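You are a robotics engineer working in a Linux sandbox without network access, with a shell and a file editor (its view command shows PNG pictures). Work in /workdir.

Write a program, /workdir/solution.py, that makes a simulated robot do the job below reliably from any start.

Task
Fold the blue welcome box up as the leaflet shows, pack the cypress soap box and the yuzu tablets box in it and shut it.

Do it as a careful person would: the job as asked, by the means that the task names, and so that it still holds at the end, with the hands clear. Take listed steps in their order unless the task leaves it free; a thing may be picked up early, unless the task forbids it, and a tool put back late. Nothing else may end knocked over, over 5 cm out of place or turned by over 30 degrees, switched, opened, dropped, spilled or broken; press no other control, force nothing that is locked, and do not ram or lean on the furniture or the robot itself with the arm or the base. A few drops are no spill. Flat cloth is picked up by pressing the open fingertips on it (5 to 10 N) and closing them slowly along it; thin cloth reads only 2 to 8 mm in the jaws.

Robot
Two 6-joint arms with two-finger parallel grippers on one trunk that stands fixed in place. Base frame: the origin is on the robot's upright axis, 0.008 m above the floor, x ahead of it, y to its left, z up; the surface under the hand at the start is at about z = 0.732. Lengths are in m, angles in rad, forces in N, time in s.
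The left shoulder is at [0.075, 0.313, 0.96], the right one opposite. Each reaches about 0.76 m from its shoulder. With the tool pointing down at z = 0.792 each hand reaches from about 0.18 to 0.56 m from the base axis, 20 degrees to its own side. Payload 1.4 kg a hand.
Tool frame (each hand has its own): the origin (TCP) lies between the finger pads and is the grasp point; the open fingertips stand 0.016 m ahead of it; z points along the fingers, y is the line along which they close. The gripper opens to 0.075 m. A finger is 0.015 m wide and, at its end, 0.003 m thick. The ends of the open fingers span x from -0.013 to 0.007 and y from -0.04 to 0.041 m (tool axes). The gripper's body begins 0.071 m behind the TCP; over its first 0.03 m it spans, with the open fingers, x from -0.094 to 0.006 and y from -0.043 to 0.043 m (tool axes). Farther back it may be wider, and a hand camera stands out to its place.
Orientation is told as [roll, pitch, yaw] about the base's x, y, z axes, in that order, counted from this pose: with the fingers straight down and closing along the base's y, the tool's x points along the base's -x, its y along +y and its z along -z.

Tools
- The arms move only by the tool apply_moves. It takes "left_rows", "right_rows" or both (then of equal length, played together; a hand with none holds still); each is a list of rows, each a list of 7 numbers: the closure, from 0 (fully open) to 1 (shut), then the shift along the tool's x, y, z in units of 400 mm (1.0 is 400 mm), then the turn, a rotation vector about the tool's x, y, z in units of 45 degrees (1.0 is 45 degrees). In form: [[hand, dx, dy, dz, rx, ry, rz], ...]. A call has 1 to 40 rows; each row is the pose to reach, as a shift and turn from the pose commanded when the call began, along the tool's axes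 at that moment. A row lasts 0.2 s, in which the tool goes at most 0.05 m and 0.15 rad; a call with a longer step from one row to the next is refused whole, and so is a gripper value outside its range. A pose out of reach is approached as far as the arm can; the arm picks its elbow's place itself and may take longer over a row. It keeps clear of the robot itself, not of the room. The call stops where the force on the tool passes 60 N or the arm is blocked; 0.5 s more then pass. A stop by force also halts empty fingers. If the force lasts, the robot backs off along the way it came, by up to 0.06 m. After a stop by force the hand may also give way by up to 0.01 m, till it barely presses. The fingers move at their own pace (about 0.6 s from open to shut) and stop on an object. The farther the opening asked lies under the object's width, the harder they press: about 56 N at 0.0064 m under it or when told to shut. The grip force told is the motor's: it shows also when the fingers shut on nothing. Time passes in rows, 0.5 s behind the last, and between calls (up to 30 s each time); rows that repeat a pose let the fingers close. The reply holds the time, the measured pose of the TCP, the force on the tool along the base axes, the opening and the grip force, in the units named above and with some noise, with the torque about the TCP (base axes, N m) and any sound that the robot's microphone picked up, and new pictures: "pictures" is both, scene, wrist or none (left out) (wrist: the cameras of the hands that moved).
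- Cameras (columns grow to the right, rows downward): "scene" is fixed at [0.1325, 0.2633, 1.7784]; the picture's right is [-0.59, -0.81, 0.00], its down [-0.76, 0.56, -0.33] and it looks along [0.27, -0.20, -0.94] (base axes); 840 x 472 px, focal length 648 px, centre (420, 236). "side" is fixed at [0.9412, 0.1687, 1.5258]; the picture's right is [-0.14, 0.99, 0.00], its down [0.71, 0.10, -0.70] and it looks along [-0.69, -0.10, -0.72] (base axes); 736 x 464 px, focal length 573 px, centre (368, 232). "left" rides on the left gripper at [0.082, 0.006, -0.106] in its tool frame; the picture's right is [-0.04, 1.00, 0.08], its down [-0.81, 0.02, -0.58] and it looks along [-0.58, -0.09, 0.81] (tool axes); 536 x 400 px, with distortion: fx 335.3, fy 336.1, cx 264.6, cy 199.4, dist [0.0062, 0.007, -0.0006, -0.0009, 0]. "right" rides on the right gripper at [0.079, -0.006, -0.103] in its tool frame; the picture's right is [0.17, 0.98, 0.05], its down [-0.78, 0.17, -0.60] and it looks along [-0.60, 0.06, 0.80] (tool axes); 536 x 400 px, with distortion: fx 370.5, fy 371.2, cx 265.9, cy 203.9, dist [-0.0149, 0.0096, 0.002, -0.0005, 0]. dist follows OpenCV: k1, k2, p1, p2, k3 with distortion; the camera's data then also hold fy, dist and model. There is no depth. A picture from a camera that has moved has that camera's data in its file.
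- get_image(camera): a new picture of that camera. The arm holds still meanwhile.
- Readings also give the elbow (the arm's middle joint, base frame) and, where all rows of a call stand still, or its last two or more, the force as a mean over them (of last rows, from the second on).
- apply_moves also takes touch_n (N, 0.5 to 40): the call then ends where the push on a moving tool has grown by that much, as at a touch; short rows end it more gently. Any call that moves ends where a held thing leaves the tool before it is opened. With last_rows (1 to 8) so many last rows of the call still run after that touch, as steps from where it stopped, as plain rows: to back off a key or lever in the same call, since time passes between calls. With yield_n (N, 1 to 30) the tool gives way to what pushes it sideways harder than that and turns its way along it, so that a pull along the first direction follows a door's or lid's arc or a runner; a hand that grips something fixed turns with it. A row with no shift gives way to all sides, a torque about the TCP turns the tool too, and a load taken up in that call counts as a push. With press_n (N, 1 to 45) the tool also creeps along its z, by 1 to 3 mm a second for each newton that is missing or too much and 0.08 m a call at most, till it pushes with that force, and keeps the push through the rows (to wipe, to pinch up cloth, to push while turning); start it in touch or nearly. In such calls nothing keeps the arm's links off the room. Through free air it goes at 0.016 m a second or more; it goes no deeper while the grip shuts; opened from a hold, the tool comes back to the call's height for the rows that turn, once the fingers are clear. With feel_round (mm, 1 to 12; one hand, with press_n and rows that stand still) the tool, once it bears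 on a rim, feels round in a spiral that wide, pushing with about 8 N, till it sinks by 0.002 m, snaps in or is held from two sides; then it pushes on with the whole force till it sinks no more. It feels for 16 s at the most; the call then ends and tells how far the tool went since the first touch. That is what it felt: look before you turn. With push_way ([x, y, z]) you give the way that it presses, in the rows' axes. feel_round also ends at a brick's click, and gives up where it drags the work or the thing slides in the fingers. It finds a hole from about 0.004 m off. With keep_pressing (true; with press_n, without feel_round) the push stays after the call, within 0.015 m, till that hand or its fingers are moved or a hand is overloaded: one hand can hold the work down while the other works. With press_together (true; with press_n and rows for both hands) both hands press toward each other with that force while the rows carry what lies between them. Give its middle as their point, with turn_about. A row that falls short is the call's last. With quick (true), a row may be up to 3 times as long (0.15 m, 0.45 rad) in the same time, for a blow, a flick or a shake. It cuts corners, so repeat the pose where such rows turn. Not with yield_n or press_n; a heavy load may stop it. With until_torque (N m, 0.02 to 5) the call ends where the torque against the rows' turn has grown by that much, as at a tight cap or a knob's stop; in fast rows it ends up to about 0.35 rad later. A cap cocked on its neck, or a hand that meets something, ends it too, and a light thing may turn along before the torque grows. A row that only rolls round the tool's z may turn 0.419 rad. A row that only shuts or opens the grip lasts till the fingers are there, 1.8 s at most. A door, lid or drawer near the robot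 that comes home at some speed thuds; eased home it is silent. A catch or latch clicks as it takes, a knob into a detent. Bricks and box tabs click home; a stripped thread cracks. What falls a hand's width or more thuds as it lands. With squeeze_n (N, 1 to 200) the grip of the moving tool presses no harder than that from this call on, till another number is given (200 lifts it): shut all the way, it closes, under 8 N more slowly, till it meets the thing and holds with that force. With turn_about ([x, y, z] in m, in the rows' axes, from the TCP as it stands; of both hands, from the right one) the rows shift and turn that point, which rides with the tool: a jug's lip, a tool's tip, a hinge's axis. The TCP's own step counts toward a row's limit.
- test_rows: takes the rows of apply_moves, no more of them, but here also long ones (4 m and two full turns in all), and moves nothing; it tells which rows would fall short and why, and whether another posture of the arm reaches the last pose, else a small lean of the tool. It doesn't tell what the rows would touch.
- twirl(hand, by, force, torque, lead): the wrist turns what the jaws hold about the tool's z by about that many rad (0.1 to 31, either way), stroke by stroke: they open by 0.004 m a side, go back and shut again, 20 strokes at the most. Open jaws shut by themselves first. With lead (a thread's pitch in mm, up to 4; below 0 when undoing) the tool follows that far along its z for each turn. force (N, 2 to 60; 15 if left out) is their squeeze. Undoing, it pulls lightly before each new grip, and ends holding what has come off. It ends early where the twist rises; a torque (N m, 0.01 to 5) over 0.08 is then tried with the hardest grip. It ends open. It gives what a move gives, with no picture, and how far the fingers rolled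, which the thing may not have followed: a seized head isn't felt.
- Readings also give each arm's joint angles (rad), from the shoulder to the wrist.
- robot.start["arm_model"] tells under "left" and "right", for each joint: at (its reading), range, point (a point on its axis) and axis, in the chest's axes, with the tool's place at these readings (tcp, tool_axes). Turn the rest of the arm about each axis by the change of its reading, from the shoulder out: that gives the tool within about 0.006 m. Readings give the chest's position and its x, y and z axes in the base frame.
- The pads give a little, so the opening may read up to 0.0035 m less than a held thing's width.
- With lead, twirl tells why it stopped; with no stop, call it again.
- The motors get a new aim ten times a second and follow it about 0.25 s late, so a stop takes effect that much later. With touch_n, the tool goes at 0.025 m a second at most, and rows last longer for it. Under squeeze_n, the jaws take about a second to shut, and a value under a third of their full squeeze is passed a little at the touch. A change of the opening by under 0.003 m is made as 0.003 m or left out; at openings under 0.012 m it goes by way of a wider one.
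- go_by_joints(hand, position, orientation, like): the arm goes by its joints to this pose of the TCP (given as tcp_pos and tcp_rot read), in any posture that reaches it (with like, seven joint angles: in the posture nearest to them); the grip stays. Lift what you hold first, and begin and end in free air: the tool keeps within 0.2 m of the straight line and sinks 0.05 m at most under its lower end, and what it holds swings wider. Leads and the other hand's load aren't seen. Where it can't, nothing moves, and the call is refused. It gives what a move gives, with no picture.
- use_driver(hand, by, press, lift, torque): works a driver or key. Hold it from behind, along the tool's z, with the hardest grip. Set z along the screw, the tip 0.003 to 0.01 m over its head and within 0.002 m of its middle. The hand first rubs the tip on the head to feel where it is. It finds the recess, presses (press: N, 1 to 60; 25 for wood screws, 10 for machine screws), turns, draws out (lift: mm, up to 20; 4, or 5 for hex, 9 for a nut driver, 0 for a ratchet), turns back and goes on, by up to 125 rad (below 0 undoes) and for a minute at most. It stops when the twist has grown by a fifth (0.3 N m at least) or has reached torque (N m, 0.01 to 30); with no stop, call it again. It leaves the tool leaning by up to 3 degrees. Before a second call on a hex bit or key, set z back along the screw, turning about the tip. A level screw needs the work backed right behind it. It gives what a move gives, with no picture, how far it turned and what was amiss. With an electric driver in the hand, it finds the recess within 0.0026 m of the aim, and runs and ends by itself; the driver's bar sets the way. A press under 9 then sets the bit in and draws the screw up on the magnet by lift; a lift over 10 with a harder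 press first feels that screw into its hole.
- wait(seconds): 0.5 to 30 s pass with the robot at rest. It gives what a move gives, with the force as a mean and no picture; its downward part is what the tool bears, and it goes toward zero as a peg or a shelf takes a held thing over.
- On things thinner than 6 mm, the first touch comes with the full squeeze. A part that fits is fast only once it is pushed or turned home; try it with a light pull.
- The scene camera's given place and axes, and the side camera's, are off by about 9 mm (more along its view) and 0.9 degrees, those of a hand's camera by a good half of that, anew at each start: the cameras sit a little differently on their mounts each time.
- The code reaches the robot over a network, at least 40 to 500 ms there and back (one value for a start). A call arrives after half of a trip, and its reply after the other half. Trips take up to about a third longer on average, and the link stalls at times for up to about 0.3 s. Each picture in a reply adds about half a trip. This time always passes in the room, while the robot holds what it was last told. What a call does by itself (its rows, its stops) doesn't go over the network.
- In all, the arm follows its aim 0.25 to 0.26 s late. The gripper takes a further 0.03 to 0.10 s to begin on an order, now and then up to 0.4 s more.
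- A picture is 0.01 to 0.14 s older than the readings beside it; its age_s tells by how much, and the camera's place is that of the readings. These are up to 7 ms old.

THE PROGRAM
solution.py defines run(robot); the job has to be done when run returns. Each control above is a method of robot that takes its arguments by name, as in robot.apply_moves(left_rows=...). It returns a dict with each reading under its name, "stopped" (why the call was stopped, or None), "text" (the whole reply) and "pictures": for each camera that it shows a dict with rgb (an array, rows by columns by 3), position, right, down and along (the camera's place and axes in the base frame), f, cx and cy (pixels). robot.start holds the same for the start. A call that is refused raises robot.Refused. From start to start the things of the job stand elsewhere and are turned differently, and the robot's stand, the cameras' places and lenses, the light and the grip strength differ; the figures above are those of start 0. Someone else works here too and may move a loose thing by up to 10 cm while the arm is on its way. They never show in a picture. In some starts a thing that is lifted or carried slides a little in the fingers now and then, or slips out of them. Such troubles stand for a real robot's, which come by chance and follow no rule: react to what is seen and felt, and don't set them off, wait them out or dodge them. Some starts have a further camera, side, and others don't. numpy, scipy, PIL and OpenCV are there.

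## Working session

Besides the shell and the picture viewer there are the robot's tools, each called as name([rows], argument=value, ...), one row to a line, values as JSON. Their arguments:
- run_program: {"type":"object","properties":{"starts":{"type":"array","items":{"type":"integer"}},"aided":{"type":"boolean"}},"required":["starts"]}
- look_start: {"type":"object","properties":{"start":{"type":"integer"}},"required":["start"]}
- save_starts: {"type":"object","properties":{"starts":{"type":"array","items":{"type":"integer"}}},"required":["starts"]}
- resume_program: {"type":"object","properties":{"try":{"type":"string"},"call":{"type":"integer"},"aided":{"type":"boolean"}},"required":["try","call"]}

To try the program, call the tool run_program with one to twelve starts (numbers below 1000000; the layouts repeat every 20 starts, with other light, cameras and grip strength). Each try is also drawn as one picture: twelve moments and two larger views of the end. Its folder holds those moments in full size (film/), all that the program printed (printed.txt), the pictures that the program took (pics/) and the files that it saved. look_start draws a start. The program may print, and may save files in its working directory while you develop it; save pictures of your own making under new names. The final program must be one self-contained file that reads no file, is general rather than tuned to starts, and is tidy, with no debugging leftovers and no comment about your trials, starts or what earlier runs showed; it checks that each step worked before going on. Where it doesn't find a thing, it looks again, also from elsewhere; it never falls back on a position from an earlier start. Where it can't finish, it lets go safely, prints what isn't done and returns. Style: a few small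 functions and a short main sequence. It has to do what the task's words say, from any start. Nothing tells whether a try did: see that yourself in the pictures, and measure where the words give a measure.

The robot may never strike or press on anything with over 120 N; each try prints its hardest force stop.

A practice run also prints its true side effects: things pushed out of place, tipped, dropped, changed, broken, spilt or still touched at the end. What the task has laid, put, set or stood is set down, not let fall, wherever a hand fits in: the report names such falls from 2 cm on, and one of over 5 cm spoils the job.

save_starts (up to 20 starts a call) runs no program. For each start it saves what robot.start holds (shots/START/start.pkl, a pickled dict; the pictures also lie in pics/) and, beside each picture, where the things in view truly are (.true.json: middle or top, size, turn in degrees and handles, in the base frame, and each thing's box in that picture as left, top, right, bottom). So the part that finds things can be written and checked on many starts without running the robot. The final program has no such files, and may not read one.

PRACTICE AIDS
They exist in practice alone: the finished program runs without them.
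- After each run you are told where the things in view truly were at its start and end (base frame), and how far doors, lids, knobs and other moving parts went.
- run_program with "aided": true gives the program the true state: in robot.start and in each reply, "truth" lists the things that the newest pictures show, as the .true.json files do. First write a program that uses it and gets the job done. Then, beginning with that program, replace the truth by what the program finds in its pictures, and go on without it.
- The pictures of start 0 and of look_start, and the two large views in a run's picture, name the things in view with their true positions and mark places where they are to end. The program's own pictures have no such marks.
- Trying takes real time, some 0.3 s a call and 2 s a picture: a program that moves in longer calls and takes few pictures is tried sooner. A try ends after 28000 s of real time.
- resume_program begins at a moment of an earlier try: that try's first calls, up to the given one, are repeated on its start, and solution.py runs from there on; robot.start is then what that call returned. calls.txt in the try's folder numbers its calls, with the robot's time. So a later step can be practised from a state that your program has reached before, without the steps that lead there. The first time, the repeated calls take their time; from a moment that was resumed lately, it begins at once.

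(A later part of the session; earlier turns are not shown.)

View /workdir/v/leaf.png

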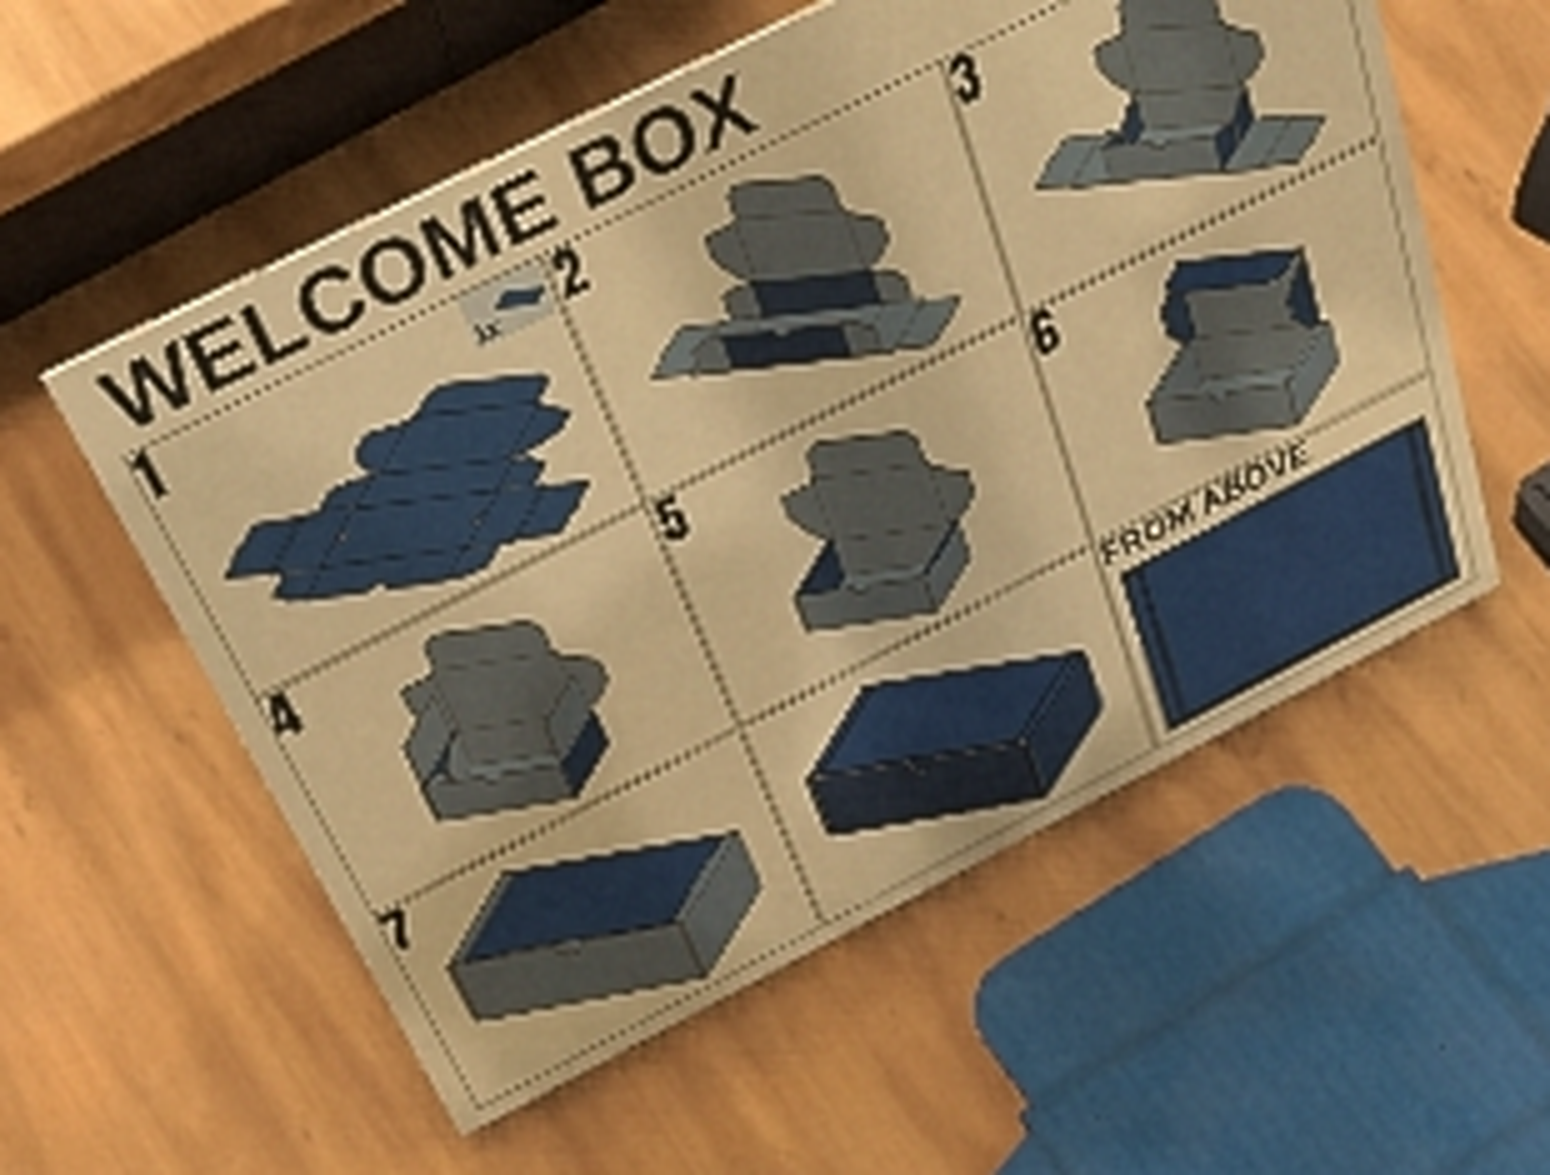

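View /workdir/v/blank.png

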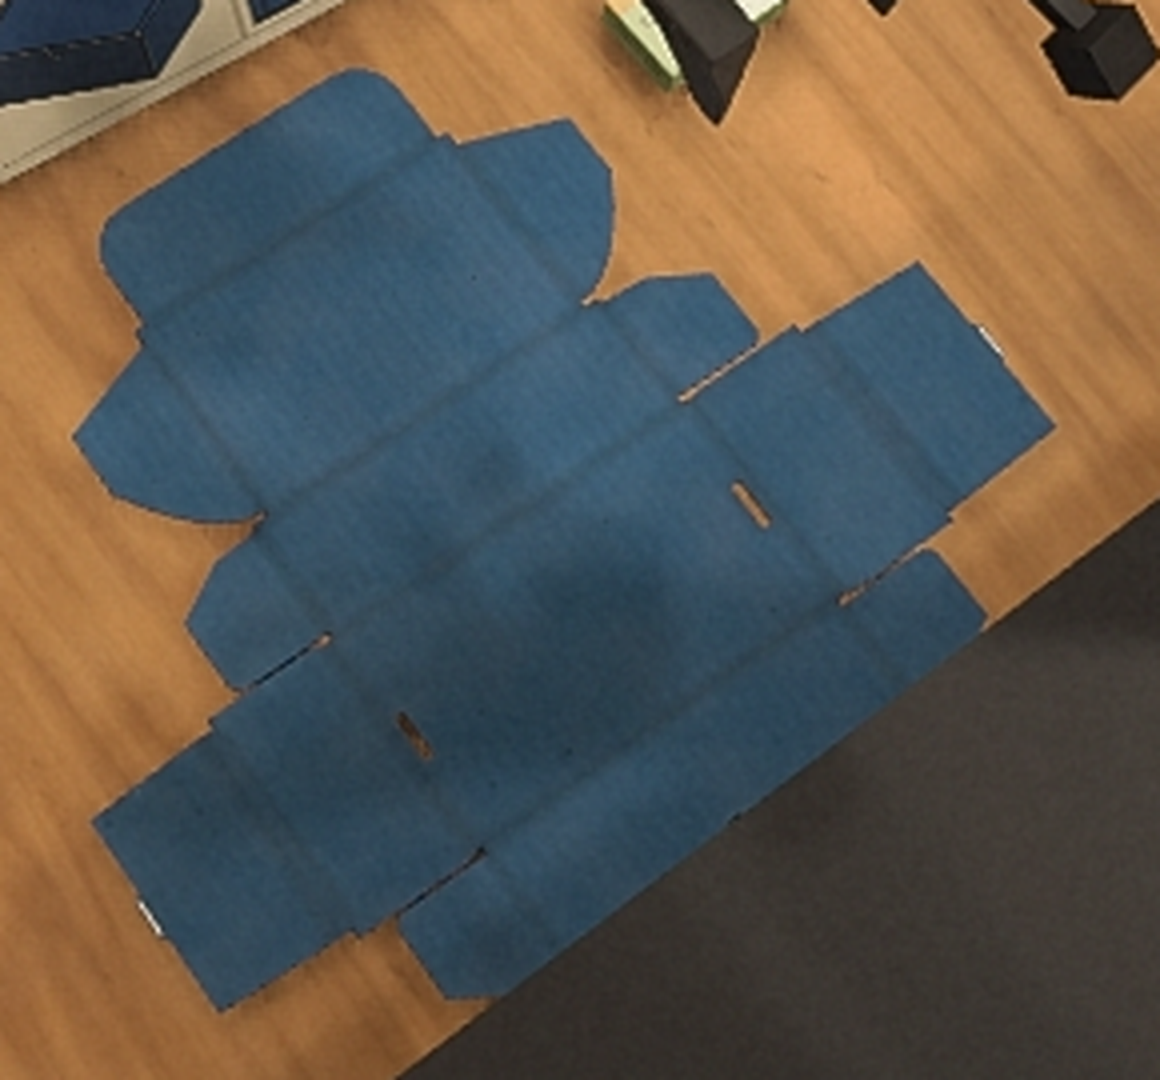

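View /workdir/v/all.png

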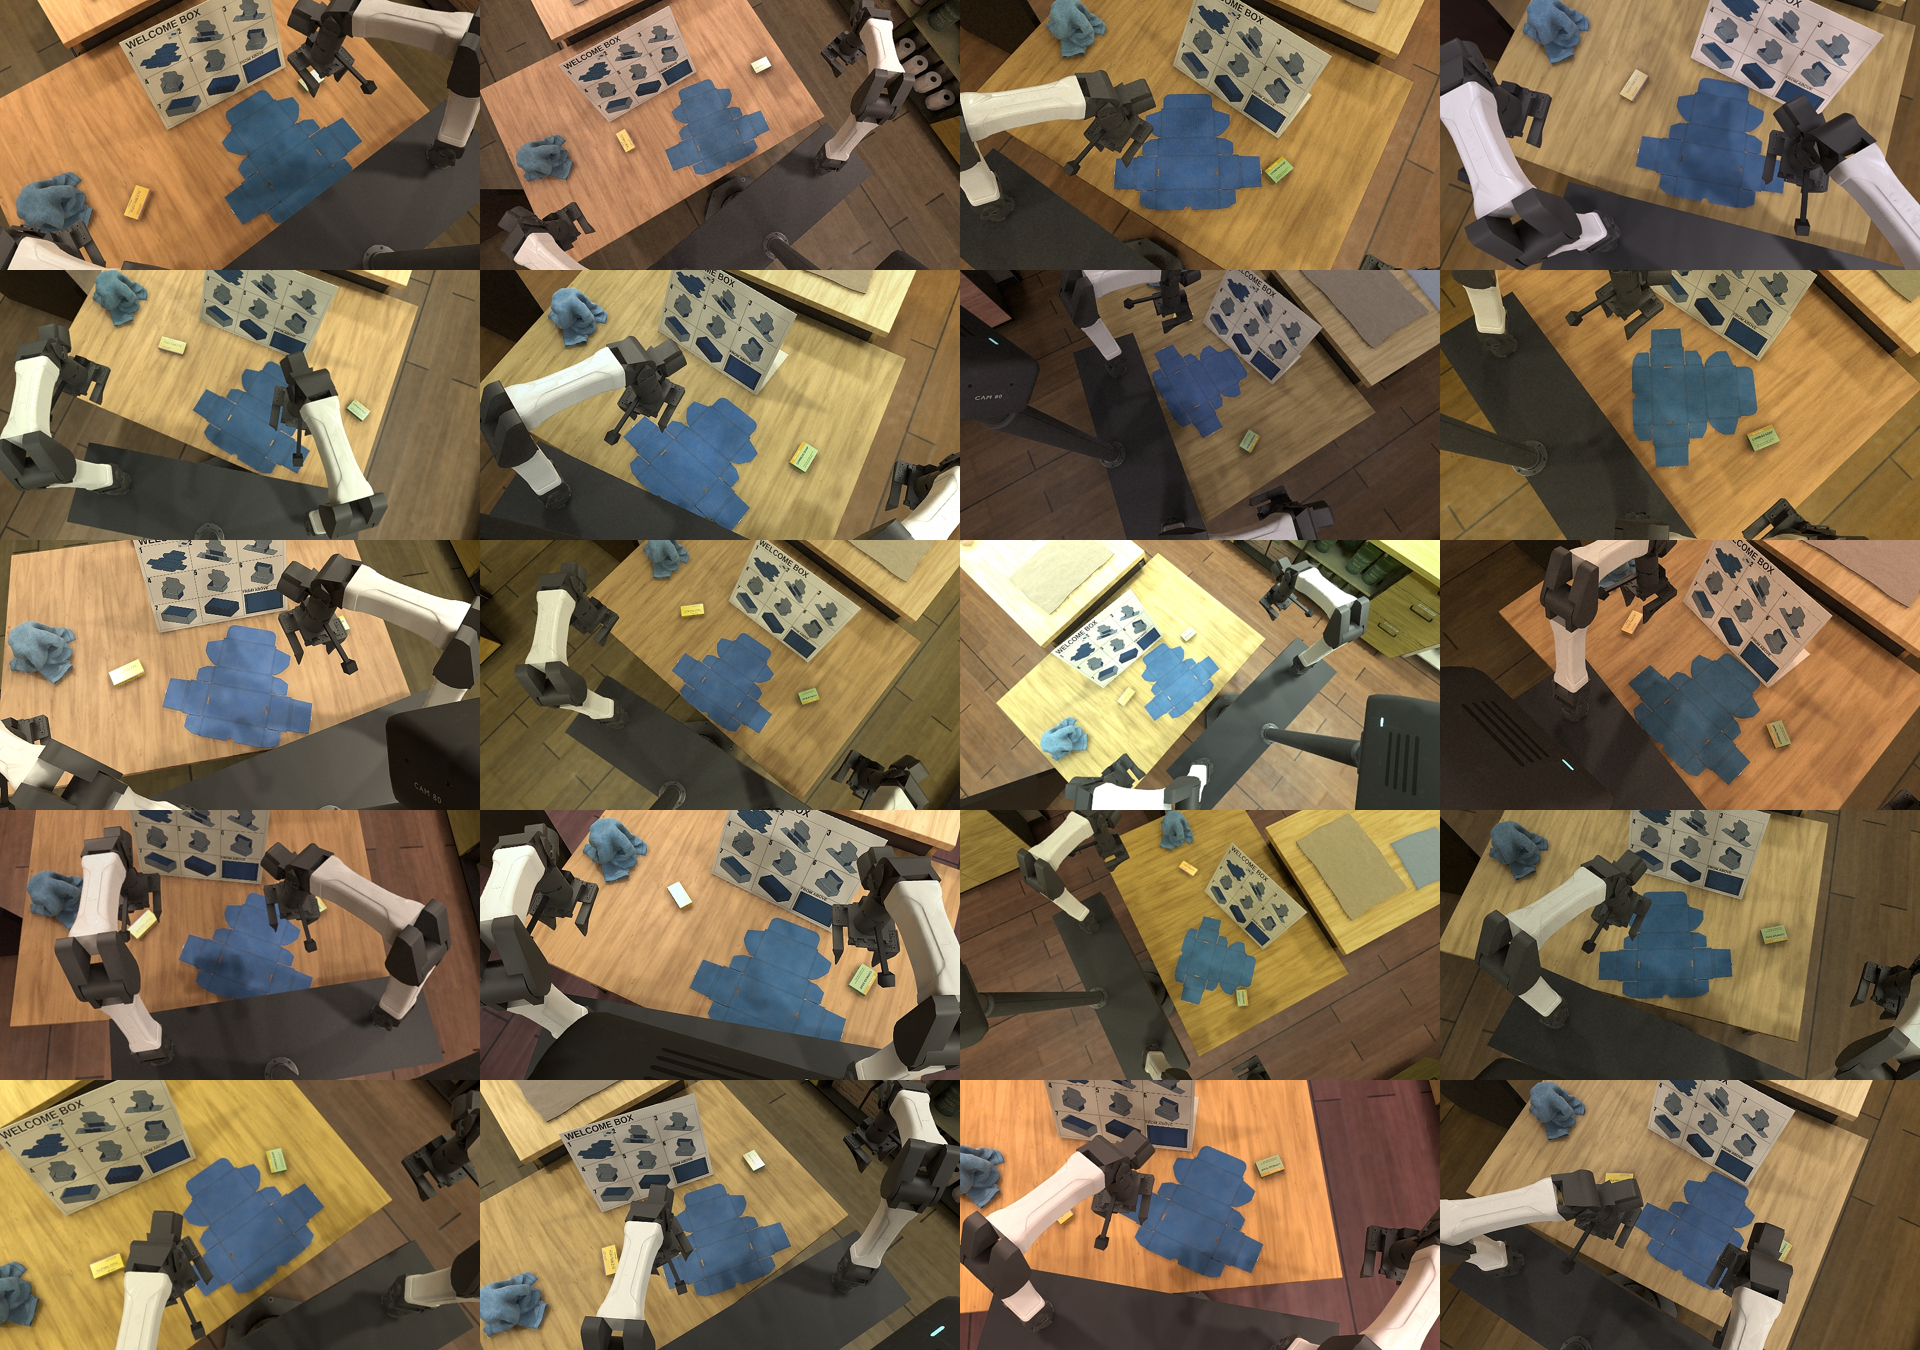

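```bash
cd /workdir; pip list 2>/dev/null | head -50; which gcc g++ cc; python3 - <<'E'
import json,glob,numpy as np
from collections import defaultdict
A=defaultdict(lambda:defaultdict(list))
for i in range(20):
    T={}
    for f in glob.glob(f'/workdir/shots/{i}/pics/*.true.json'):
        for t in json.load(open(f))['things']: T[t['name']]=t
    b=T['blue welcome box']; c=np.array(b['centre']); a=np.radians(b['yaw']+90)
    R=np.array([[np.cos(a),-np.sin(a),0],[np.sin(a),np.cos(a),0],[0,0,1]])
    for n,t in T.items():
        if n.startswith('blue welcome box '):
            for k in ['centre','pivot','top']:
                if k in t: A[n][k].append(R.T@(np.array(t[k])-c))
            if 'handles' in t: A[n]['h'].append(R.T@(np.array(t['handles'][0])-c))
            if 'axis' in t: A[n]['ax'].append(R.T@np.array(t['axis'])/1000)
            if 'now' in t: A[n]['now'].append(np.array([t['now']])/1000)
for n in sorted(A):
    print(n[17:],len(A[n].get('centre',[])),{k:(np.round(np.mean(v,0)*1000,1).tolist(),round(float(np.std(v,0).max()*1000),1)) for k,v in A[n].items()})
E
python3 - <<'E'
import pickle
for i in range(20):
    d=pickle.load(open(f'/workdir/shots/{i}/start.pkl','rb'))
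    print(i,d['chest position'],d['left_tcp_pos'],d['left_tcp_rot'],d['right_tcp_pos'],d['right_tcp_rot'],d['arm_model']['left']['point'][0],d['arm_model']['right']['point'][0],{k:(v['rgb'].shape[:2],v['f']) for k,v in d['pictures'].items()})
E
```

```text
back wall 16 {'centre': ([80.7, 0.1, 0.0], 0.6), 'pivot': ([51.7, -0.1, 0.0], 0.5), 'ax': ([0.0, -1.0, 0.0], 0.0), 'now': ([0.0], 0.0)}
front wall 15 {'centre': ([-80.0, -0.1, 0.0], 0.6), 'pivot': ([-51.3, 0.0, 0.0], 0.4), 'ax': ([-0.0, 1.0, 0.0], 0.0), 'now': ([0.0], 0.0)}
inside 0 {'top': ([4.0, -0.0, 1.5], 0.5)}
left back ear 14 {'centre': ([79.2, 112.5, 0.0], 0.7), 'pivot': ([81.3, 90.0, 0.0], 0.6), 'h': ([75.4, 129.4, 0.0], 0.7), 'ax': ([1.0, 0.0, 0.0], 0.0), 'now': ([0.0], 0.0)}
left front ear 13 {'centre': ([-78.7, 112.6, 0.0], 0.6), 'pivot': ([-81.0, 90.1, 0.0], 0.5), 'h': ([-74.9, 129.5, 0.0], 0.8), 'ax': ([1.0, -0.0, 0.0], 0.0), 'now': ([0.0], 0.0)}
left inner wall 15 {'centre': ([0.4, 186.4, 0.0], 0.8), 'pivot': ([0.4, 158.2, 0.0], 0.8), 'h': ([0.5, 207.3, 0.0], 1.1), 'ax': ([1.0, -0.0, 0.0], 0.0), 'now': ([0.0], 0.0)}
left lid wing 12 {'centre': ([159.8, 103.2, 0.0], 0.6), 'pivot': ([157.7, 82.2, 0.0], 0.7), 'h': ([170.1, 123.0, 0.0], 0.8), 'ax': ([1.0, 0.0, 0.0], 0.0), 'now': ([0.0], 0.0)}
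left outer wall 15 {'centre': ([0.2, 122.6, 0.0], 0.7), 'pivot': ([0.3, 93.4, 0.0], 0.6), 'ax': ([1.0, 0.0, 0.0], 0.0), 'now': ([0.0], 0.0)}
left wall top 13 {'centre': ([0.4, 154.8, 0.0], 0.8), 'pivot': ([0.3, 151.4, 0.0], 0.7), 'ax': ([1.0, 0.0, 0.0], 0.0), 'now': ([0.0], 0.0)}
lid 14 {'centre': ([159.5, 0.0, 0.0], 0.8), 'pivot': ([109.6, -0.0, 0.0], 0.6), 'ax': ([0.0, -1.0, 0.0], 0.0), 'now': ([0.0], 0.0)}
right back ear 17 {'centre': ([79.1, -112.5, 0.0], 0.6), 'pivot': ([81.3, -90.0, 0.0], 0.7), 'h': ([75.3, -129.5, 0.0], 0.8), 'ax': ([-1.0, -0.0, 0.0], 0.0), 'now': ([0.0], 0.0)}
right front ear 14 {'centre': ([-78.9, -112.6, 0.0], 0.6), 'pivot': ([-81.0, -90.0, 0.0], 0.6), 'h': ([-74.9, -129.4, 0.0], 0.8), 'ax': ([-1.0, -0.0, 0.0], 0.0), 'now': ([0.0], 0.0)}
right inner wall 13 {'centre': ([-0.2, -186.3, 0.0], 0.9), 'pivot': ([-0.3, -158.0, 0.0], 0.8), 'h': ([-0.3, -207.3, 0.0], 1.1), 'ax': ([-1.0, 0.0, 0.0], 0.0), 'now': ([0.0], 0.0)}
right lid wing 7 {'centre': ([159.7, -103.2, 0.0], 0.8), 'pivot': ([157.9, -81.9, 0.0], 1.0), 'h': ([170.3, -123.1, 0.0], 0.9), 'ax': ([-1.0, -0.0, 0.0], 0.0), 'now': ([0.0], 0.0)}
right outer wall 17 {'centre': ([0.1, -122.6, 0.0], 0.8), 'pivot': ([0.1, -93.2, 0.0], 0.6), 'ax': ([-1.0, -0.0, 0.0], 0.0), 'now': ([0.0], 0.0)}
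right wall top 13 {'centre': ([-0.2, -155.0, 0.0], 0.7), 'pivot': ([-0.0, -151.5, 0.0], 0.8), 'ax': ([-1.0, 0.0, 0.0], 0.0), 'now': ([0.0], 0.0)}
tuck flap 8 {'centre': ([234.8, -0.0, 0.0], 1.1), 'pivot': ([209.0, 0.0, 0.0], 0.9), 'h': ([252.3, 0.1, 0.0], 1.3), 'ax': ([0.0, -1.0, 0.0], 0.0), 'now': ([0.0], 0.0)}
0 [-0.0001, 0.0001, 0.9601] [0.3103, 0.5456, 0.9453] [0.014, 0.0, 0.002] [0.3616, -0.1557, 0.9442] [0.002, 0.007, 0.0] [0.06, 0.3, -0.0409] [0.06, -0.3, -0.0409] {'scene': ((472, 840), 648.4), 'right': ((400, 536), 370.5), 'left': ((400, 536), 335.3), 'side': ((464, 736), 573.0)}
1 [0.0001, -0.0, 0.9599] [0.3702, 0.4652, 0.944] [0.012, -0.003, 0.0] [0.2734, -0.5779, 0.9452] [-0.014, 0.005, -0.002] [0.06, 0.3, -0.0409] [0.06, -0.3, -0.0409] {'scene': ((472, 840), 490.1), 'right': ((400, 536), 325.5), 'left': ((400, 536), 362.9), 'side': ((464, 736), 414.9)}
2 [0.0001, -0.0001, 0.9598] [0.3115, 0.1171, 0.9443] [-0.003, 0.004, -0.004] [0.3313, -0.5235, 0.9447] [-0.016, 0.0, -0.002] [0.06, 0.3, -0.0409] [0.06, -0.3, -0.0409] {'scene': ((472, 840), 648.4), 'right': ((400, 536), 362.5), 'left': ((400, 536), 360.6), 'side': ((464, 736), 633.0)}
3 [-0.0, 0.0001, 0.9601] [0.2202, 0.5023, 1.0202] [0.014, 0.0, 0.002] [0.2661, -0.0593, 0.9846] [0.0, 0.002, 0.0] [0.06, 0.3, -0.0409] [0.06, -0.3, -0.0409] {'scene': ((472, 840), 598.5), 'right': ((400, 536), 393.9), 'left': ((400, 536), 353.9), 'side': ((464, 736), 542.3)}
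4 [-0.0001, -0.0001, 0.96] [0.2865, 0.426, 0.9576] [0.012, -0.002, 0.002] [0.2932, -0.1599, 1.0178] [0.005, -0.002, -0.002] [0.06, 0.3, -0.0409] [0.06, -0.3, -0.0409] {'scene': ((472, 840), 535.1), 'right': ((400, 536), 381.9), 'left': ((400, 536), 374.8), 'side': ((464, 736), 466.2)}
5 [0.0001, 0.0, 0.9599] [0.2994, 0.1469, 0.982] [0.003, 0.002, -0.004] [0.3526, -0.4848, 0.9492] [-0.014, -0.002, -0.002] [0.06, 0.3, -0.0409] [0.06, -0.3, -0.0409] {'scene': ((472, 840), 648.4), 'right': ((400, 536), 384.8), 'left': ((400, 536), 395.4), 'side': ((464, 736), 637.4)}
6 [-0.0001, -0.0, 0.9599] [0.2728, 0.351, 0.9837] [0.005, 0.002, -0.004] [0.3154, -0.3514, 0.9477] [-0.011, 0.002, -0.002] [0.06, 0.3, -0.0409] [0.06, -0.3, -0.0409] {'scene': ((472, 840), 461.7), 'right': ((400, 536), 381.9), 'left': ((400, 536), 391.4), 'side': ((464, 736), 637.4)}
7 [0.0001, -0.0, 0.9601] [0.3179, 0.1043, 0.9753] [0.004, 0.0, 0.002] [0.2459, -0.4809, 1.0018] [-0.012, 0.002, -0.002] [0.06, 0.3, -0.0409] [0.06, -0.3, -0.0409] {'scene': ((472, 840), 612.9), 'right': ((400, 536), 355.7), 'left': ((400, 536), 321.8), 'side': ((464, 736), 602.7)}
8 [0.0002, 0.0002, 0.9599] [0.2906, 0.5656, 0.9526] [0.012, 0.003, 0.002] [0.3135, -0.1097, 0.9892] [-0.009, 0.011, 0.002] [0.06, 0.3, -0.0409] [0.06, -0.3, -0.0409] {'scene': ((472, 840), 648.4), 'right': ((400, 536), 378.7), 'left': ((400, 536), 372.6), 'side': ((464, 736), 637.4)}
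9 [-0.0001, 0.0002, 0.9601] [0.2434, 0.4879, 1.0041] [0.014, -0.002, 0.0] [0.2784, -0.4367, 0.9568] [-0.011, 0.0, 0.0] [0.06, 0.3, -0.0409] [0.06, -0.3, -0.0409] {'scene': ((472, 840), 482.0), 'right': ((400, 536), 405.9), 'left': ((400, 536), 409.1), 'side': ((464, 736), 637.4)}
10 [-0.0, 0.0, 0.96] [0.2093, 0.5131, 0.9994] [0.011, 0.005, -0.004] [0.2992, -0.4017, 0.9483] [-0.01, -0.002, -0.004] [0.06, 0.3, -0.0409] [0.06, -0.3, -0.0409] {'scene': ((472, 840), 365.6), 'right': ((400, 536), 332.1), 'left': ((400, 536), 338.8), 'side': ((464, 736), 637.4)}
11 [-0.0001, 0.0, 0.9599] [0.3426, 0.4073, 0.9463] [0.007, -0.004, -0.014] [0.3967, -0.402, 0.9437] [-0.014, -0.007, -0.002] [0.06, 0.3, -0.0409] [0.06, -0.3, -0.0409] {'scene': ((472, 840), 648.4), 'right': ((400, 536), 358.1), 'left': ((400, 536), 329.7), 'side': ((464, 736), 637.4)}
12 [-0.0001, -0.0, 0.9598] [0.3972, 0.3001, 0.9416] [0.004, -0.002, 0.002] [0.3231, -0.0812, 0.9423] [0.003, 0.002, 0.0] [0.06, 0.3, -0.0409] [0.06, -0.3, -0.0409] {'scene': ((472, 840), 540.5), 'right': ((400, 536), 403.1), 'left': ((400, 536), 317.4), 'side': ((464, 736), 471.7)}
13 [0.0002, -0.0001, 0.96] [0.2971, 0.4066, 0.9549] [0.012, 0.0, 0.0] [0.3111, -0.2445, 1.0054] [0.006, -0.007, -0.003] [0.06, 0.3, -0.0409] [0.06, -0.3, -0.0409] {'scene': ((472, 840), 621.0), 'right': ((400, 536), 328.6), 'left': ((400, 536), 328.7), 'side': ((464, 736), 585.5)}
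14 [0.0001, -0.0, 0.9599] [0.2668, 0.4535, 0.9974] [0.014, 0.0, 0.001] [0.3186, -0.5374, 0.9474] [-0.014, 0.0, -0.002] [0.06, 0.3, -0.0409] [0.06, -0.3, -0.0409] {'scene': ((472, 840), 412.6), 'right': ((400, 536), 417.7), 'left': ((400, 536), 401.6), 'side': ((464, 736), 585.8)}
15 [-0.0, 0.0001, 0.9602] [0.3221, 0.2258, 0.9433] [-0.002, 0.01, 0.002] [0.3754, -0.449, 0.9418] [-0.014, -0.003, -0.002] [0.06, 0.3, -0.0409] [0.06, -0.3, -0.0409] {'scene': ((472, 840), 597.9), 'right': ((400, 536), 404.6), 'left': ((400, 536), 375.8), 'side': ((464, 736), 511.0)}
16 [-0.0001, 0.0002, 0.9599] [0.3138, 0.1102, 0.9547] [-0.005, 0.002, -0.003] [0.2445, -0.4871, 0.9745] [-0.013, -0.002, -0.003] [0.06, 0.3, -0.0409] [0.06, -0.3, -0.0409] {'scene': ((472, 840), 643.0), 'right': ((400, 536), 320.5), 'left': ((400, 536), 406.1), 'side': ((464, 736), 588.9)}
17 [0.0002, -0.0001, 0.9598] [0.3191, 0.1025, 0.9534] [0.002, -0.003, 0.002] [0.2967, -0.5573, 0.9535] [-0.014, 0.002, -0.002] [0.06, 0.3, -0.0409] [0.06, -0.3, -0.0409] {'scene': ((472, 840), 544.5), 'right': ((400, 536), 337.3), 'left': ((400, 536), 343.0), 'side': ((464, 736), 637.4)}
18 [0.0, 0.0, 0.96] [0.3116, 0.1174, 0.9534] [-0.012, 0.0, -0.004] [0.2674, -0.4522, 1.0097] [-0.014, 0.0, -0.003] [0.06, 0.3, -0.0409] [0.06, -0.3, -0.0409] {'scene': ((472, 840), 646.5), 'right': ((400, 536), 350.0), 'left': ((400, 536), 341.9), 'side': ((464, 736), 606.2)}
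19 [0.0002, -0.0002, 0.9599] [0.2646, 0.0627, 1.0047] [-0.003, 0.004, -0.005] [0.2944, -0.2628, 1.0151] [0.003, 0.002, -0.003] [0.06, 0.3, -0.0409] [0.06, -0.3, -0.0409] {'scene': ((472, 840), 513.1), 'right': ((400, 536), 352.6), 'left': ((400, 536), 351.0), 'side': ((464, 736), 588.0)}which: no gcc in (/usr/local/sbin:/usr/local/bin:/usr/sbin:/usr/bin:/sbin:/bin)
which: no g++ in (/usr/local/sbin:/usr/local/bin:/usr/sbin:/usr/bin:/sbin:/bin)
which: no cc in (/usr/local/sbin:/usr/local/bin:/usr/sbin:/usr/bin:/sbin:/bin)
```

```bash
cd /workdir; python3 -c "
from PIL import Image
W=Image.new('RGB',(4*480,5*300))
for i in range(20):
    W.paste(Image.open(f'shots/{i}/pics/000_side.png').resize((480,300)),((i%4)*480,(i//4)*300))
W.save('v/all.png')
"
```

```text
(no output)
```

View /workdir/v/all.png

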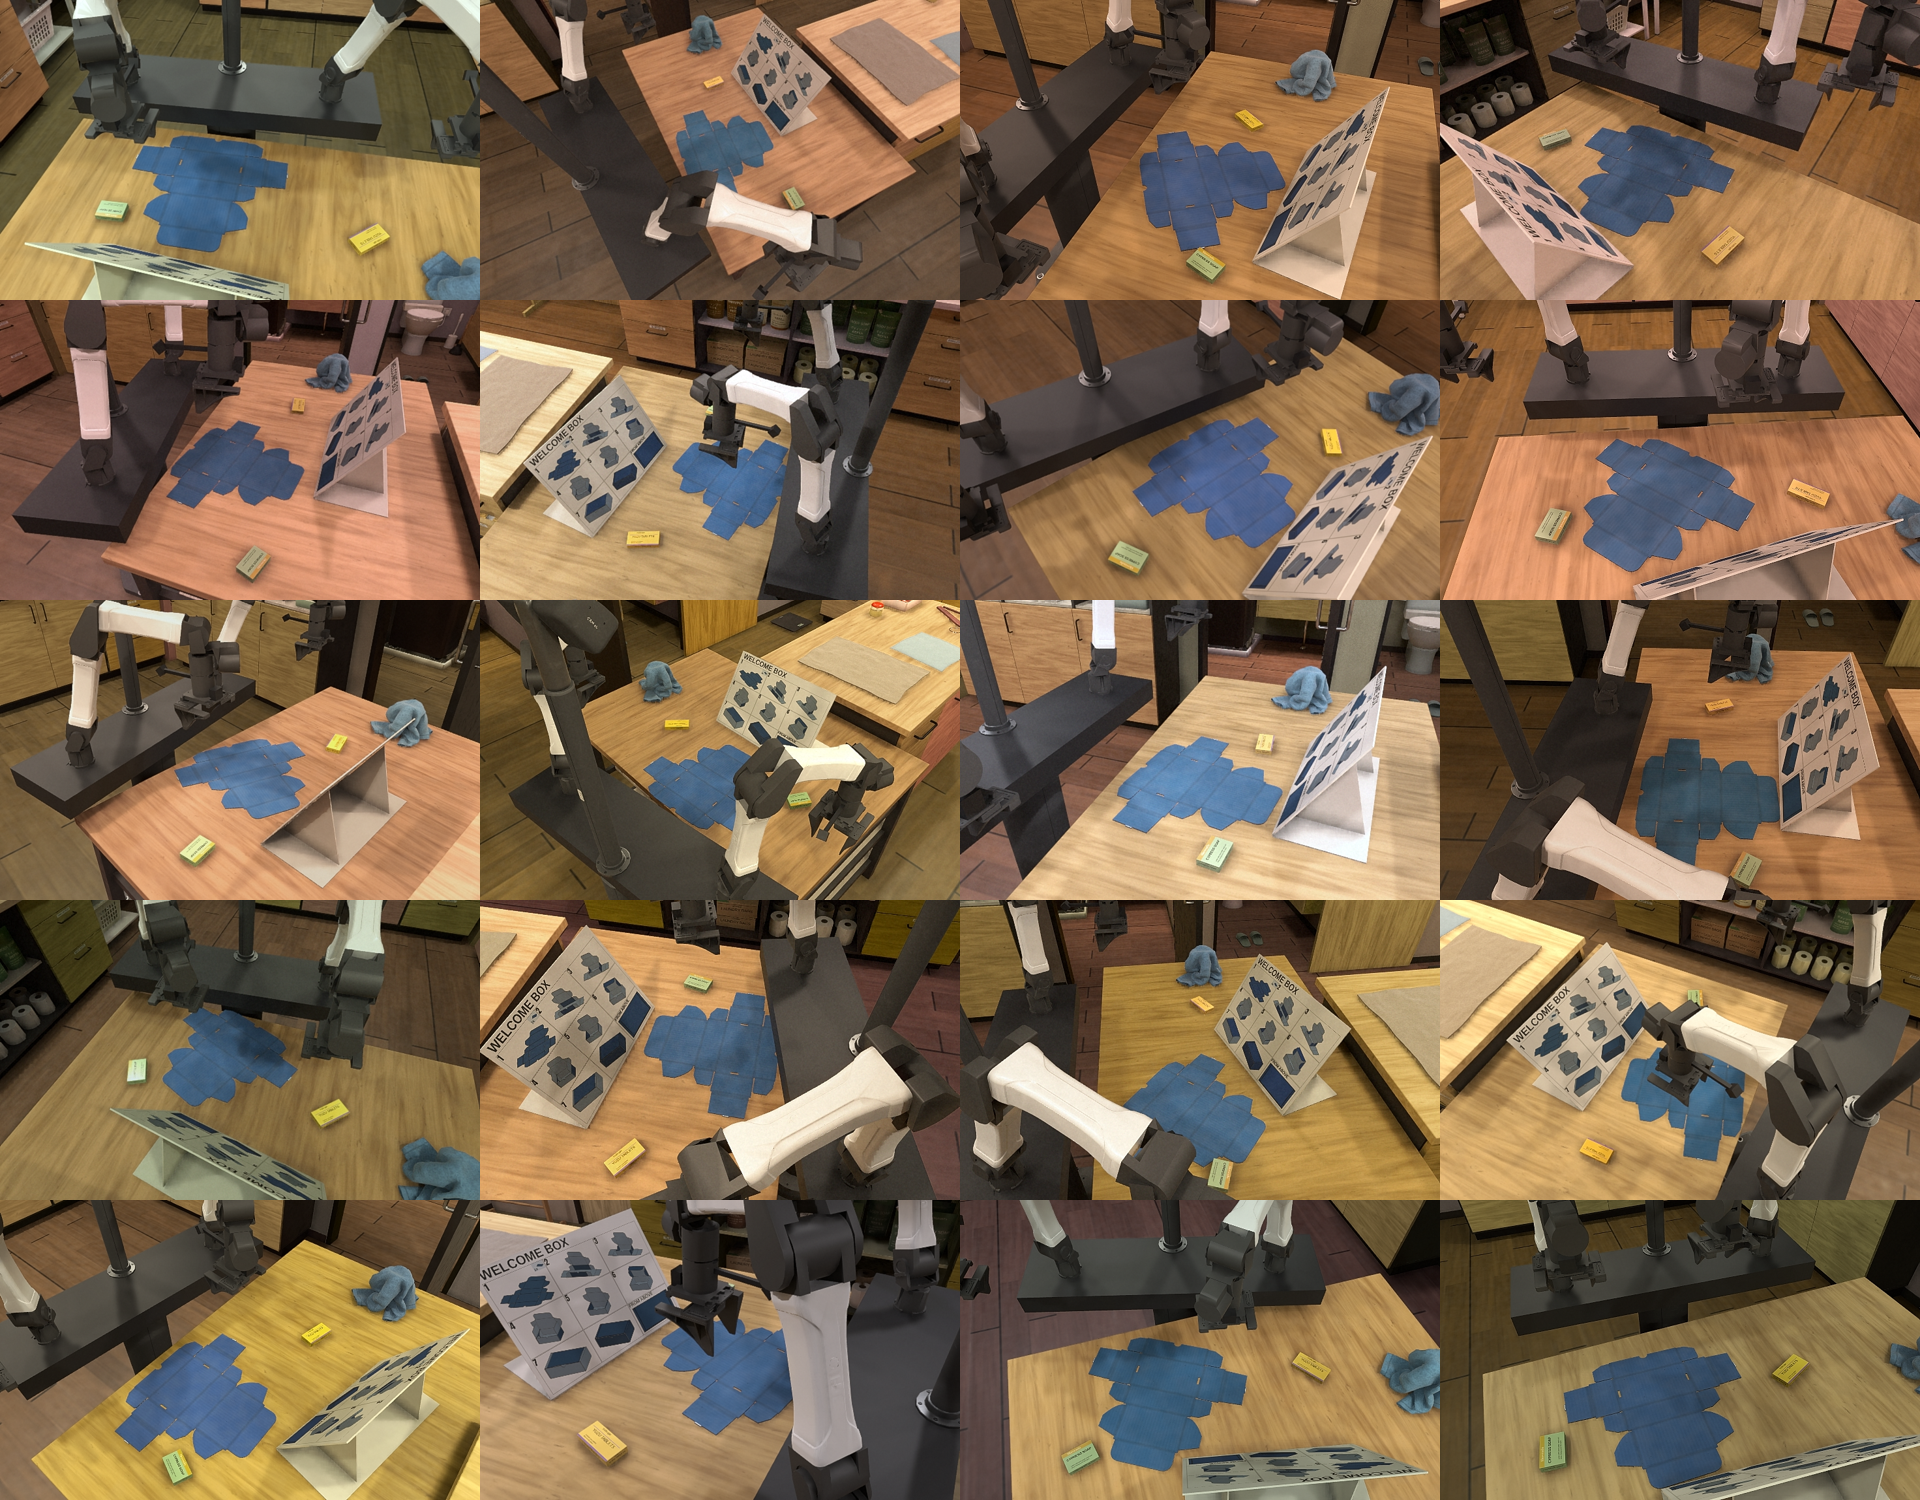

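```bash
mkdir -p /workdir/dev; cd /workdir; cat > dev/lib0.py <<'E'
import numpy as np, pickle, time, os, cv2
from scipy.spatial.transform import Rotation as Rot
R0=np.diag([-1.,1,-1])
def rv(v): return Rot.from_rotvec(v).as_matrix()
def Rx(d): return rv([np.radians(d),0,0])
def Ry(d): return rv([0,np.radians(d),0])
def Rz(d): return rv([0,0,np.radians(d)])
def T(R=np.eye(3),p=(0,0,0)):
    M=np.eye(4); M[:3,:3]=R; M[:3,3]=p; return M
inv=np.linalg.inv
def logR(R): return Rot.from_matrix(R).as_rotvec()
def lerp(A,B,s):
    return T(A[:3,:3]@rv(s*logR(A[:3,:3].T@B[:3,:3])),A[:3,3]*(1-s)+B[:3,3]*s)
def axes(z,x):
    z=np.array(z,float); z/=np.linalg.norm(z); x=np.array(x,float); x-=z*(x@z); x/=np.linalg.norm(x)
    return np.stack([x,np.cross(z,x),z],1)
class Bot:
    def __init__(s,robot):
        s.r=robot; s.last=robot.start; s.log=[]; s.n=0
        s.cmd={h:s.read(h) for h in('left','right')}
        s.grip={h:float(np.clip(1-s.last[h+'_gripper_width']/0.075,0,1)) for h in('left','right')}
        s.truth={}; s.keep(robot.start,'start')
    def read(s,h):
        return T(Rot.from_euler('xyz',s.last[h+'_tcp_rot']).as_matrix()@R0,s.last[h+'_tcp_pos'])
    def keep(s,o,tag):
        s.last={**s.last,**o}
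        for t in o.get('truth') or []: s.truth[t['name']]=t
        s.log.append(dict(s.last,pictures=o.get('pictures') or {},truth=o.get('truth'),tag=tag,cmd={h:m.copy() for h,m in s.cmd.items()}))
        return o
    def save(s): pickle.dump(s.log,open('log.pkl','wb'))
    def pic(s,c,tag=''):
        s.n+=1; return s.keep(s.r.get_image(camera=c),tag)
    def move(s,left=None,right=None,v=0.04,w=0.13,hold=0,tag='',**kw):
        P={}
        for h,way in(('left',left),('right',right)):
            if way is None: continue
            if not isinstance(way,list): way=[way]
            A=s.cmd[h]; g=s.grip[h]; L=[]
            for W in way:
                if isinstance(W,tuple): W,g=W
                if W is None: W=A
                n=max(1,int(np.ceil(max(np.linalg.norm(W[:3,3]-A[:3,3])/v,np.linalg.norm(logR(A[:3,:3].T@W[:3,:3]))/w))))
                L+=[(lerp(A,W,(i+1)/n),g) for i in range(n)]; A=W
            P[h]=L
        N=max(map(len,P.values()))+hold
        for h in P: P[h]+=[P[h][-1]]*(N-len(P[h]))
        for i in range(0,N,40):
            a={}
            for h in P:
                I=inv(s.cmd[h]); a[h+'_rows']=[[float(g)]+((I@W)[:3,3]/.4).tolist()+(logR((I@W)[:3,:3])/(np.pi/4)).tolist() for W,g in P[h][i:i+40]]
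            k=dict(kw)
            if i+40<N: k.pop('pictures',None)
            o=s.r.apply_moves(**a,**k); s.n+=1
            for h in P: s.cmd[h],s.grip[h]=P[h][min(N,i+40)-1]
            s.keep(o,tag)
            if o['stopped']:
                print('STOP',tag,o['stopped'])
                for h in P: s.cmd[h]=s.read(h)
                break
        return o
E
cat > dev/e1.py <<'E'
def run(robot):
    b=Bot(robot); t=time.time(); print(os.getcwd())
    try:
        o=b.move(left=T(R0,[.33,.25,1.0]),right=T(R0,[.33,-.12,.92]),pictures='both'); print(o['text'],o.keys(),time.time()-t)
        o=b.move(left=T(axes([0,-1,-0.3],[0,0,1]),[.33,.03,.98]),pictures='both'); print(o['text'],time.time()-t)
        for yaw in(-75,-45,-15,15,45,75,105,135):
            R=Rz(yaw)@R0
            o=b.move(right=(T(R,np.array([.33,-.10,.93])+R@[.03,0,0]),0.0))
            b.pic('left',f'open{yaw}')
        for yaw in(135,90,45,0,-45):
            R=Rz(yaw)@R0
            o=b.move(right=(T(R,np.array([.33,-.10,.93])+R@[.03,0,0]),1.0),hold=2)
            o=b.pic('left',f'shut{yaw}')
        print(o['text'],o.keys(),time.time()-t)
        b.pic('right'); b.pic('side')
    finally: b.save()
E
cat dev/lib0.py dev/e1.py > solution.py
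```

```text
(no output)
```

run_program(starts=[9], aided=true)

```text
start 9: the program ran to its end; ended at 35 s after 30 calls; force stops 0; side effects: none; picture: runs/003_start9/film.png
truly, at the start (base frame, m): blue welcome box middle [0.345, 0.054, 0.749], turned -93.0 degrees; cypress soap box middle [0.515, -0.247, 0.757], turned 140.0 degrees; blue welcome box inside top [0.349, 0.054, 0.751], turned -93.0 degrees; yuzu tablets box middle [0.573, 0.34, 0.756], turned 129.0 degrees; blue welcome box left inner wall middle [0.356, 0.24, 0.749], turned to -0.0 degrees (shut 90.0, open 0.0); blue welcome box right inner wall middle [0.334, -0.132, 0.749], turned to -0.0 degrees (shut 90.0, open 0.0); blue welcome box left wall top middle [0.354, 0.208, 0.749], turned to -0.0 degrees (shut 90.0, open 0.0); blue welcome box right wall top middle [0.336, -0.101, 0.749], turned to -0.0 degrees (shut 90.0, open 0.0); blue welcome box left front ear middle [0.273, 0.171, 0.749], turned to -0.0 degrees (shut 90.0, open 0.0); blue welcome box left outer wall middle [0.352, 0.176, 0.749], turned to -0.0 degrees (shut 90.0, open 0.0); blue welcome box right outer wall middle [0.338, -0.068, 0.749], turned to -0.0 degrees (shut 90.0, open 0.0); blue welcome box right front ear middle [0.26, -0.054, 0.749], turned to -0.0 degrees (shut 90.0, open 0.0); blue welcome box right back ear middle [0.418, -0.063, 0.749], turned to 0.0 degrees (shut 90.0, open 0.0); blue welcome box left back ear middle [0.431, 0.161, 0.749], turned to 0.0 degrees (shut 90.0, open 0.0)
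truly, at the end (base frame, m): blue welcome box middle [0.345, 0.054, 0.749], turned -93.0 degrees; cypress soap box middle [0.515, -0.247, 0.757], turned 140.0 degrees; blue welcome box inside top [0.349, 0.054, 0.751], turned -93.0 degrees; yuzu tablets box middle [0.573, 0.34, 0.756], turned 129.0 degrees; blue welcome box right wall top middle [0.336, -0.101, 0.749], turned to -0.0 degrees (shut 90.0, open 0.0); blue welcome box right outer wall middle [0.338, -0.068, 0.749], turned to -0.0 degrees (shut 90.0, open 0.0); blue welcome box right inner wall middle [0.334, -0.132, 0.749], turned to -0.0 degrees (shut 90.0, open 0.0); blue welcome box right front ear middle [0.26, -0.054, 0.749], turned to -0.0 degrees (shut 90.0, open 0.0); blue welcome box right back ear middle [0.418, -0.063, 0.749], turned to 0.0 degrees (shut 90.0, open 0.0); blue welcome box front wall middle [0.265, 0.059, 0.749], turned to 0.0 degrees (shut 90.0, open 0.0); blue welcome box back wall middle [0.426, 0.049, 0.749], turned to -0.0 degrees (shut 90.0, open 0.0); blue welcome box left outer wall middle [0.352, 0.176, 0.749], turned to -0.0 degrees (shut 90.0, open 0.0); blue welcome box right lid wing middle [0.499, -0.058, 0.749], turned to 0.0 degrees (shut 90.0, open 0.0); blue welcome box left front ear middle [0.273, 0.171, 0.749], turned to -0.0 degrees (shut 90.0, open 0.0); blue welcome box left back ear middle [0.431, 0.161, 0.749], turned to 0.0 degrees (shut 90.0, open 0.0); blue welcome box left wall top middle [0.354, 0.208, 0.749], turned to -0.0 degrees (shut 90.0, open 0.0)
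truly, parts that move: blue welcome box left inner wall turns from 90 (shut) to 0 (open) degrees: -0 at the start, -0 to -0 on the way, -0 at the end; blue welcome box right inner wall turns from 90 (shut) to 0 (open) degrees: -0 at the start, -0 to -0 on the way, -0 at the end; blue welcome box left wall top turns from 90 (shut) to 0 (open) degrees: -0 at the start, -0 to -0 on the way, -0 at the end; blue welcome box right wall top turns from 90 (shut) to 0 (open) degrees: -0 at the start, -0 to -0 on the way, -0 at the end; blue welcome box left front ear turns from 90 (shut) to 0 (open) degrees: -0 at the start, -0 to -0 on the way, -0 at the end; blue welcome box left outer wall turns from 90 (shut) to 0 (open) degrees: -0 at the start, -0 to -0 on the way, -0 at the end; blue welcome box right outer wall turns from 90 (shut) to 0 (open) degrees: -0 at the start, -0 to -0 on the way, -0 at the end; blue welcome box right front ear turns from 90 (shut) to 0 (open) degrees: -0 at the start, -0 to -0 on the way, -0 at the end
/workdir/runs/003_start9
time: 2.4
left_tcp_pos: [0.3294, 0.2507, 1.0007]
left_tcp_rot: [-0.005, -0.009, -0.002]
left_wrist_force: [-1.2, -0.9, -1.2]
left_torque: [-0.06, -0.03, 0.0]
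left_gripper_width: 0.0749
left_grasp_force: 0.1
left_joint angles: [0.154, 0.166, 0.0, 1.56, 1.405, 1.567, 0.152]
left_elbow: [0.1231, 0.29, 1.2201]
right_tcp_pos: [0.33, -0.1196, 0.9194]
right_tcp_rot: [0.003, 0.003, 0.002]
right_wrist_force: [-2.0, -3.1, -2.9]
right_torque: [0.07, -0.04, 0.05]
right_gripper_width: 0.0749
right_grasp_force: 0.0
right_joint angles: [0.518, 0.367, 0.0, 1.63, 1.145, 1.566, 0.517]
right_elbow: [0.1601, -0.2428, 1.2061]
left joints allow a turn about the tool's z of: [2.269, -1.92]
right joints allow a turn about the tool's z of: [1.571, -2.618]
chest position: [-0.0001, 0.0002, 0.9601]
chest axes: [[1.0, 0.0, 0.0], [0.0, 1.0, 0.0], [0.0, 0.0, 1.0]] dict_keys(['stopped', 'text', 'time', 'left_tcp_pos', 'left_tcp_rot', 'left_wrist_force', 'left_torque', 'left_gripper_width', 'left_grasp_force', 'left_joint angles', 'left_elbow', 'right_tcp_pos', 'right_tcp_rot', 'right_wrist_force', 'right_torque', 'right_gripper_width', 'right_grasp_force', 'right_joint angles', 'right_elbow', "left joints allow a turn about the tool's z of", "right joints allow a turn about the tool's z of", 'chest position', 'chest axes', 'truth', 'pictures']) 2.3014280796051025
time: 6.2
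left_tcp_pos: [0.3315, 0.0459, 0.982]
left_tcp_rot: [-0.181, 1.199, 1.309]
left_wrist_force: [1.8, 1.1, 0.8]
left_torque: [0.0, 0.04, 0.02]
left_gripper_width: 0.0749
left_grasp_force: 0.1
left_joint angles: [0.284, 0.164, 0.0, 2.311, 0.154, 0.422, 2.054]
left_elbow: [0.1211, 0.282, 1.2198]
left hand out of reach, approached as far as the arm can: row 15 (row 15: joint 6 at its end (1 is at the shoulder); short by 0.017 m and 0.14 rad)
right_tcp_pos: [0.3304, -0.12, 0.9194]
right_tcp_rot: [0.003, 0.002, 0.0]
right_wrist_force: [-2.0, -0.9, 0.4]
right_torque: [0.08, 0.05, 0.02]
right_gripper_width: 0.0749
right_grasp_force: 0.0
right_joint angles: [0.518, 0.367, 0.0, 1.63, 1.145, 1.566, 0.517]
right_elbow: [0.1601, -0.2428, 1.2061]
left joints allow a turn about the tool's z of: [4.189, 0.0]
chest position: [-0.0001, 0.0002, 0.9601]
chest axes: [[1.0, 0.0, 0.0], [0.0, 1.0, 0.0], [0.0, 0.0, 1.0]] 4.980032920837402
taken dict_keys(['stopped', 'text', 'taken', 'truth', 'pictures']) 27.70729374885559
```

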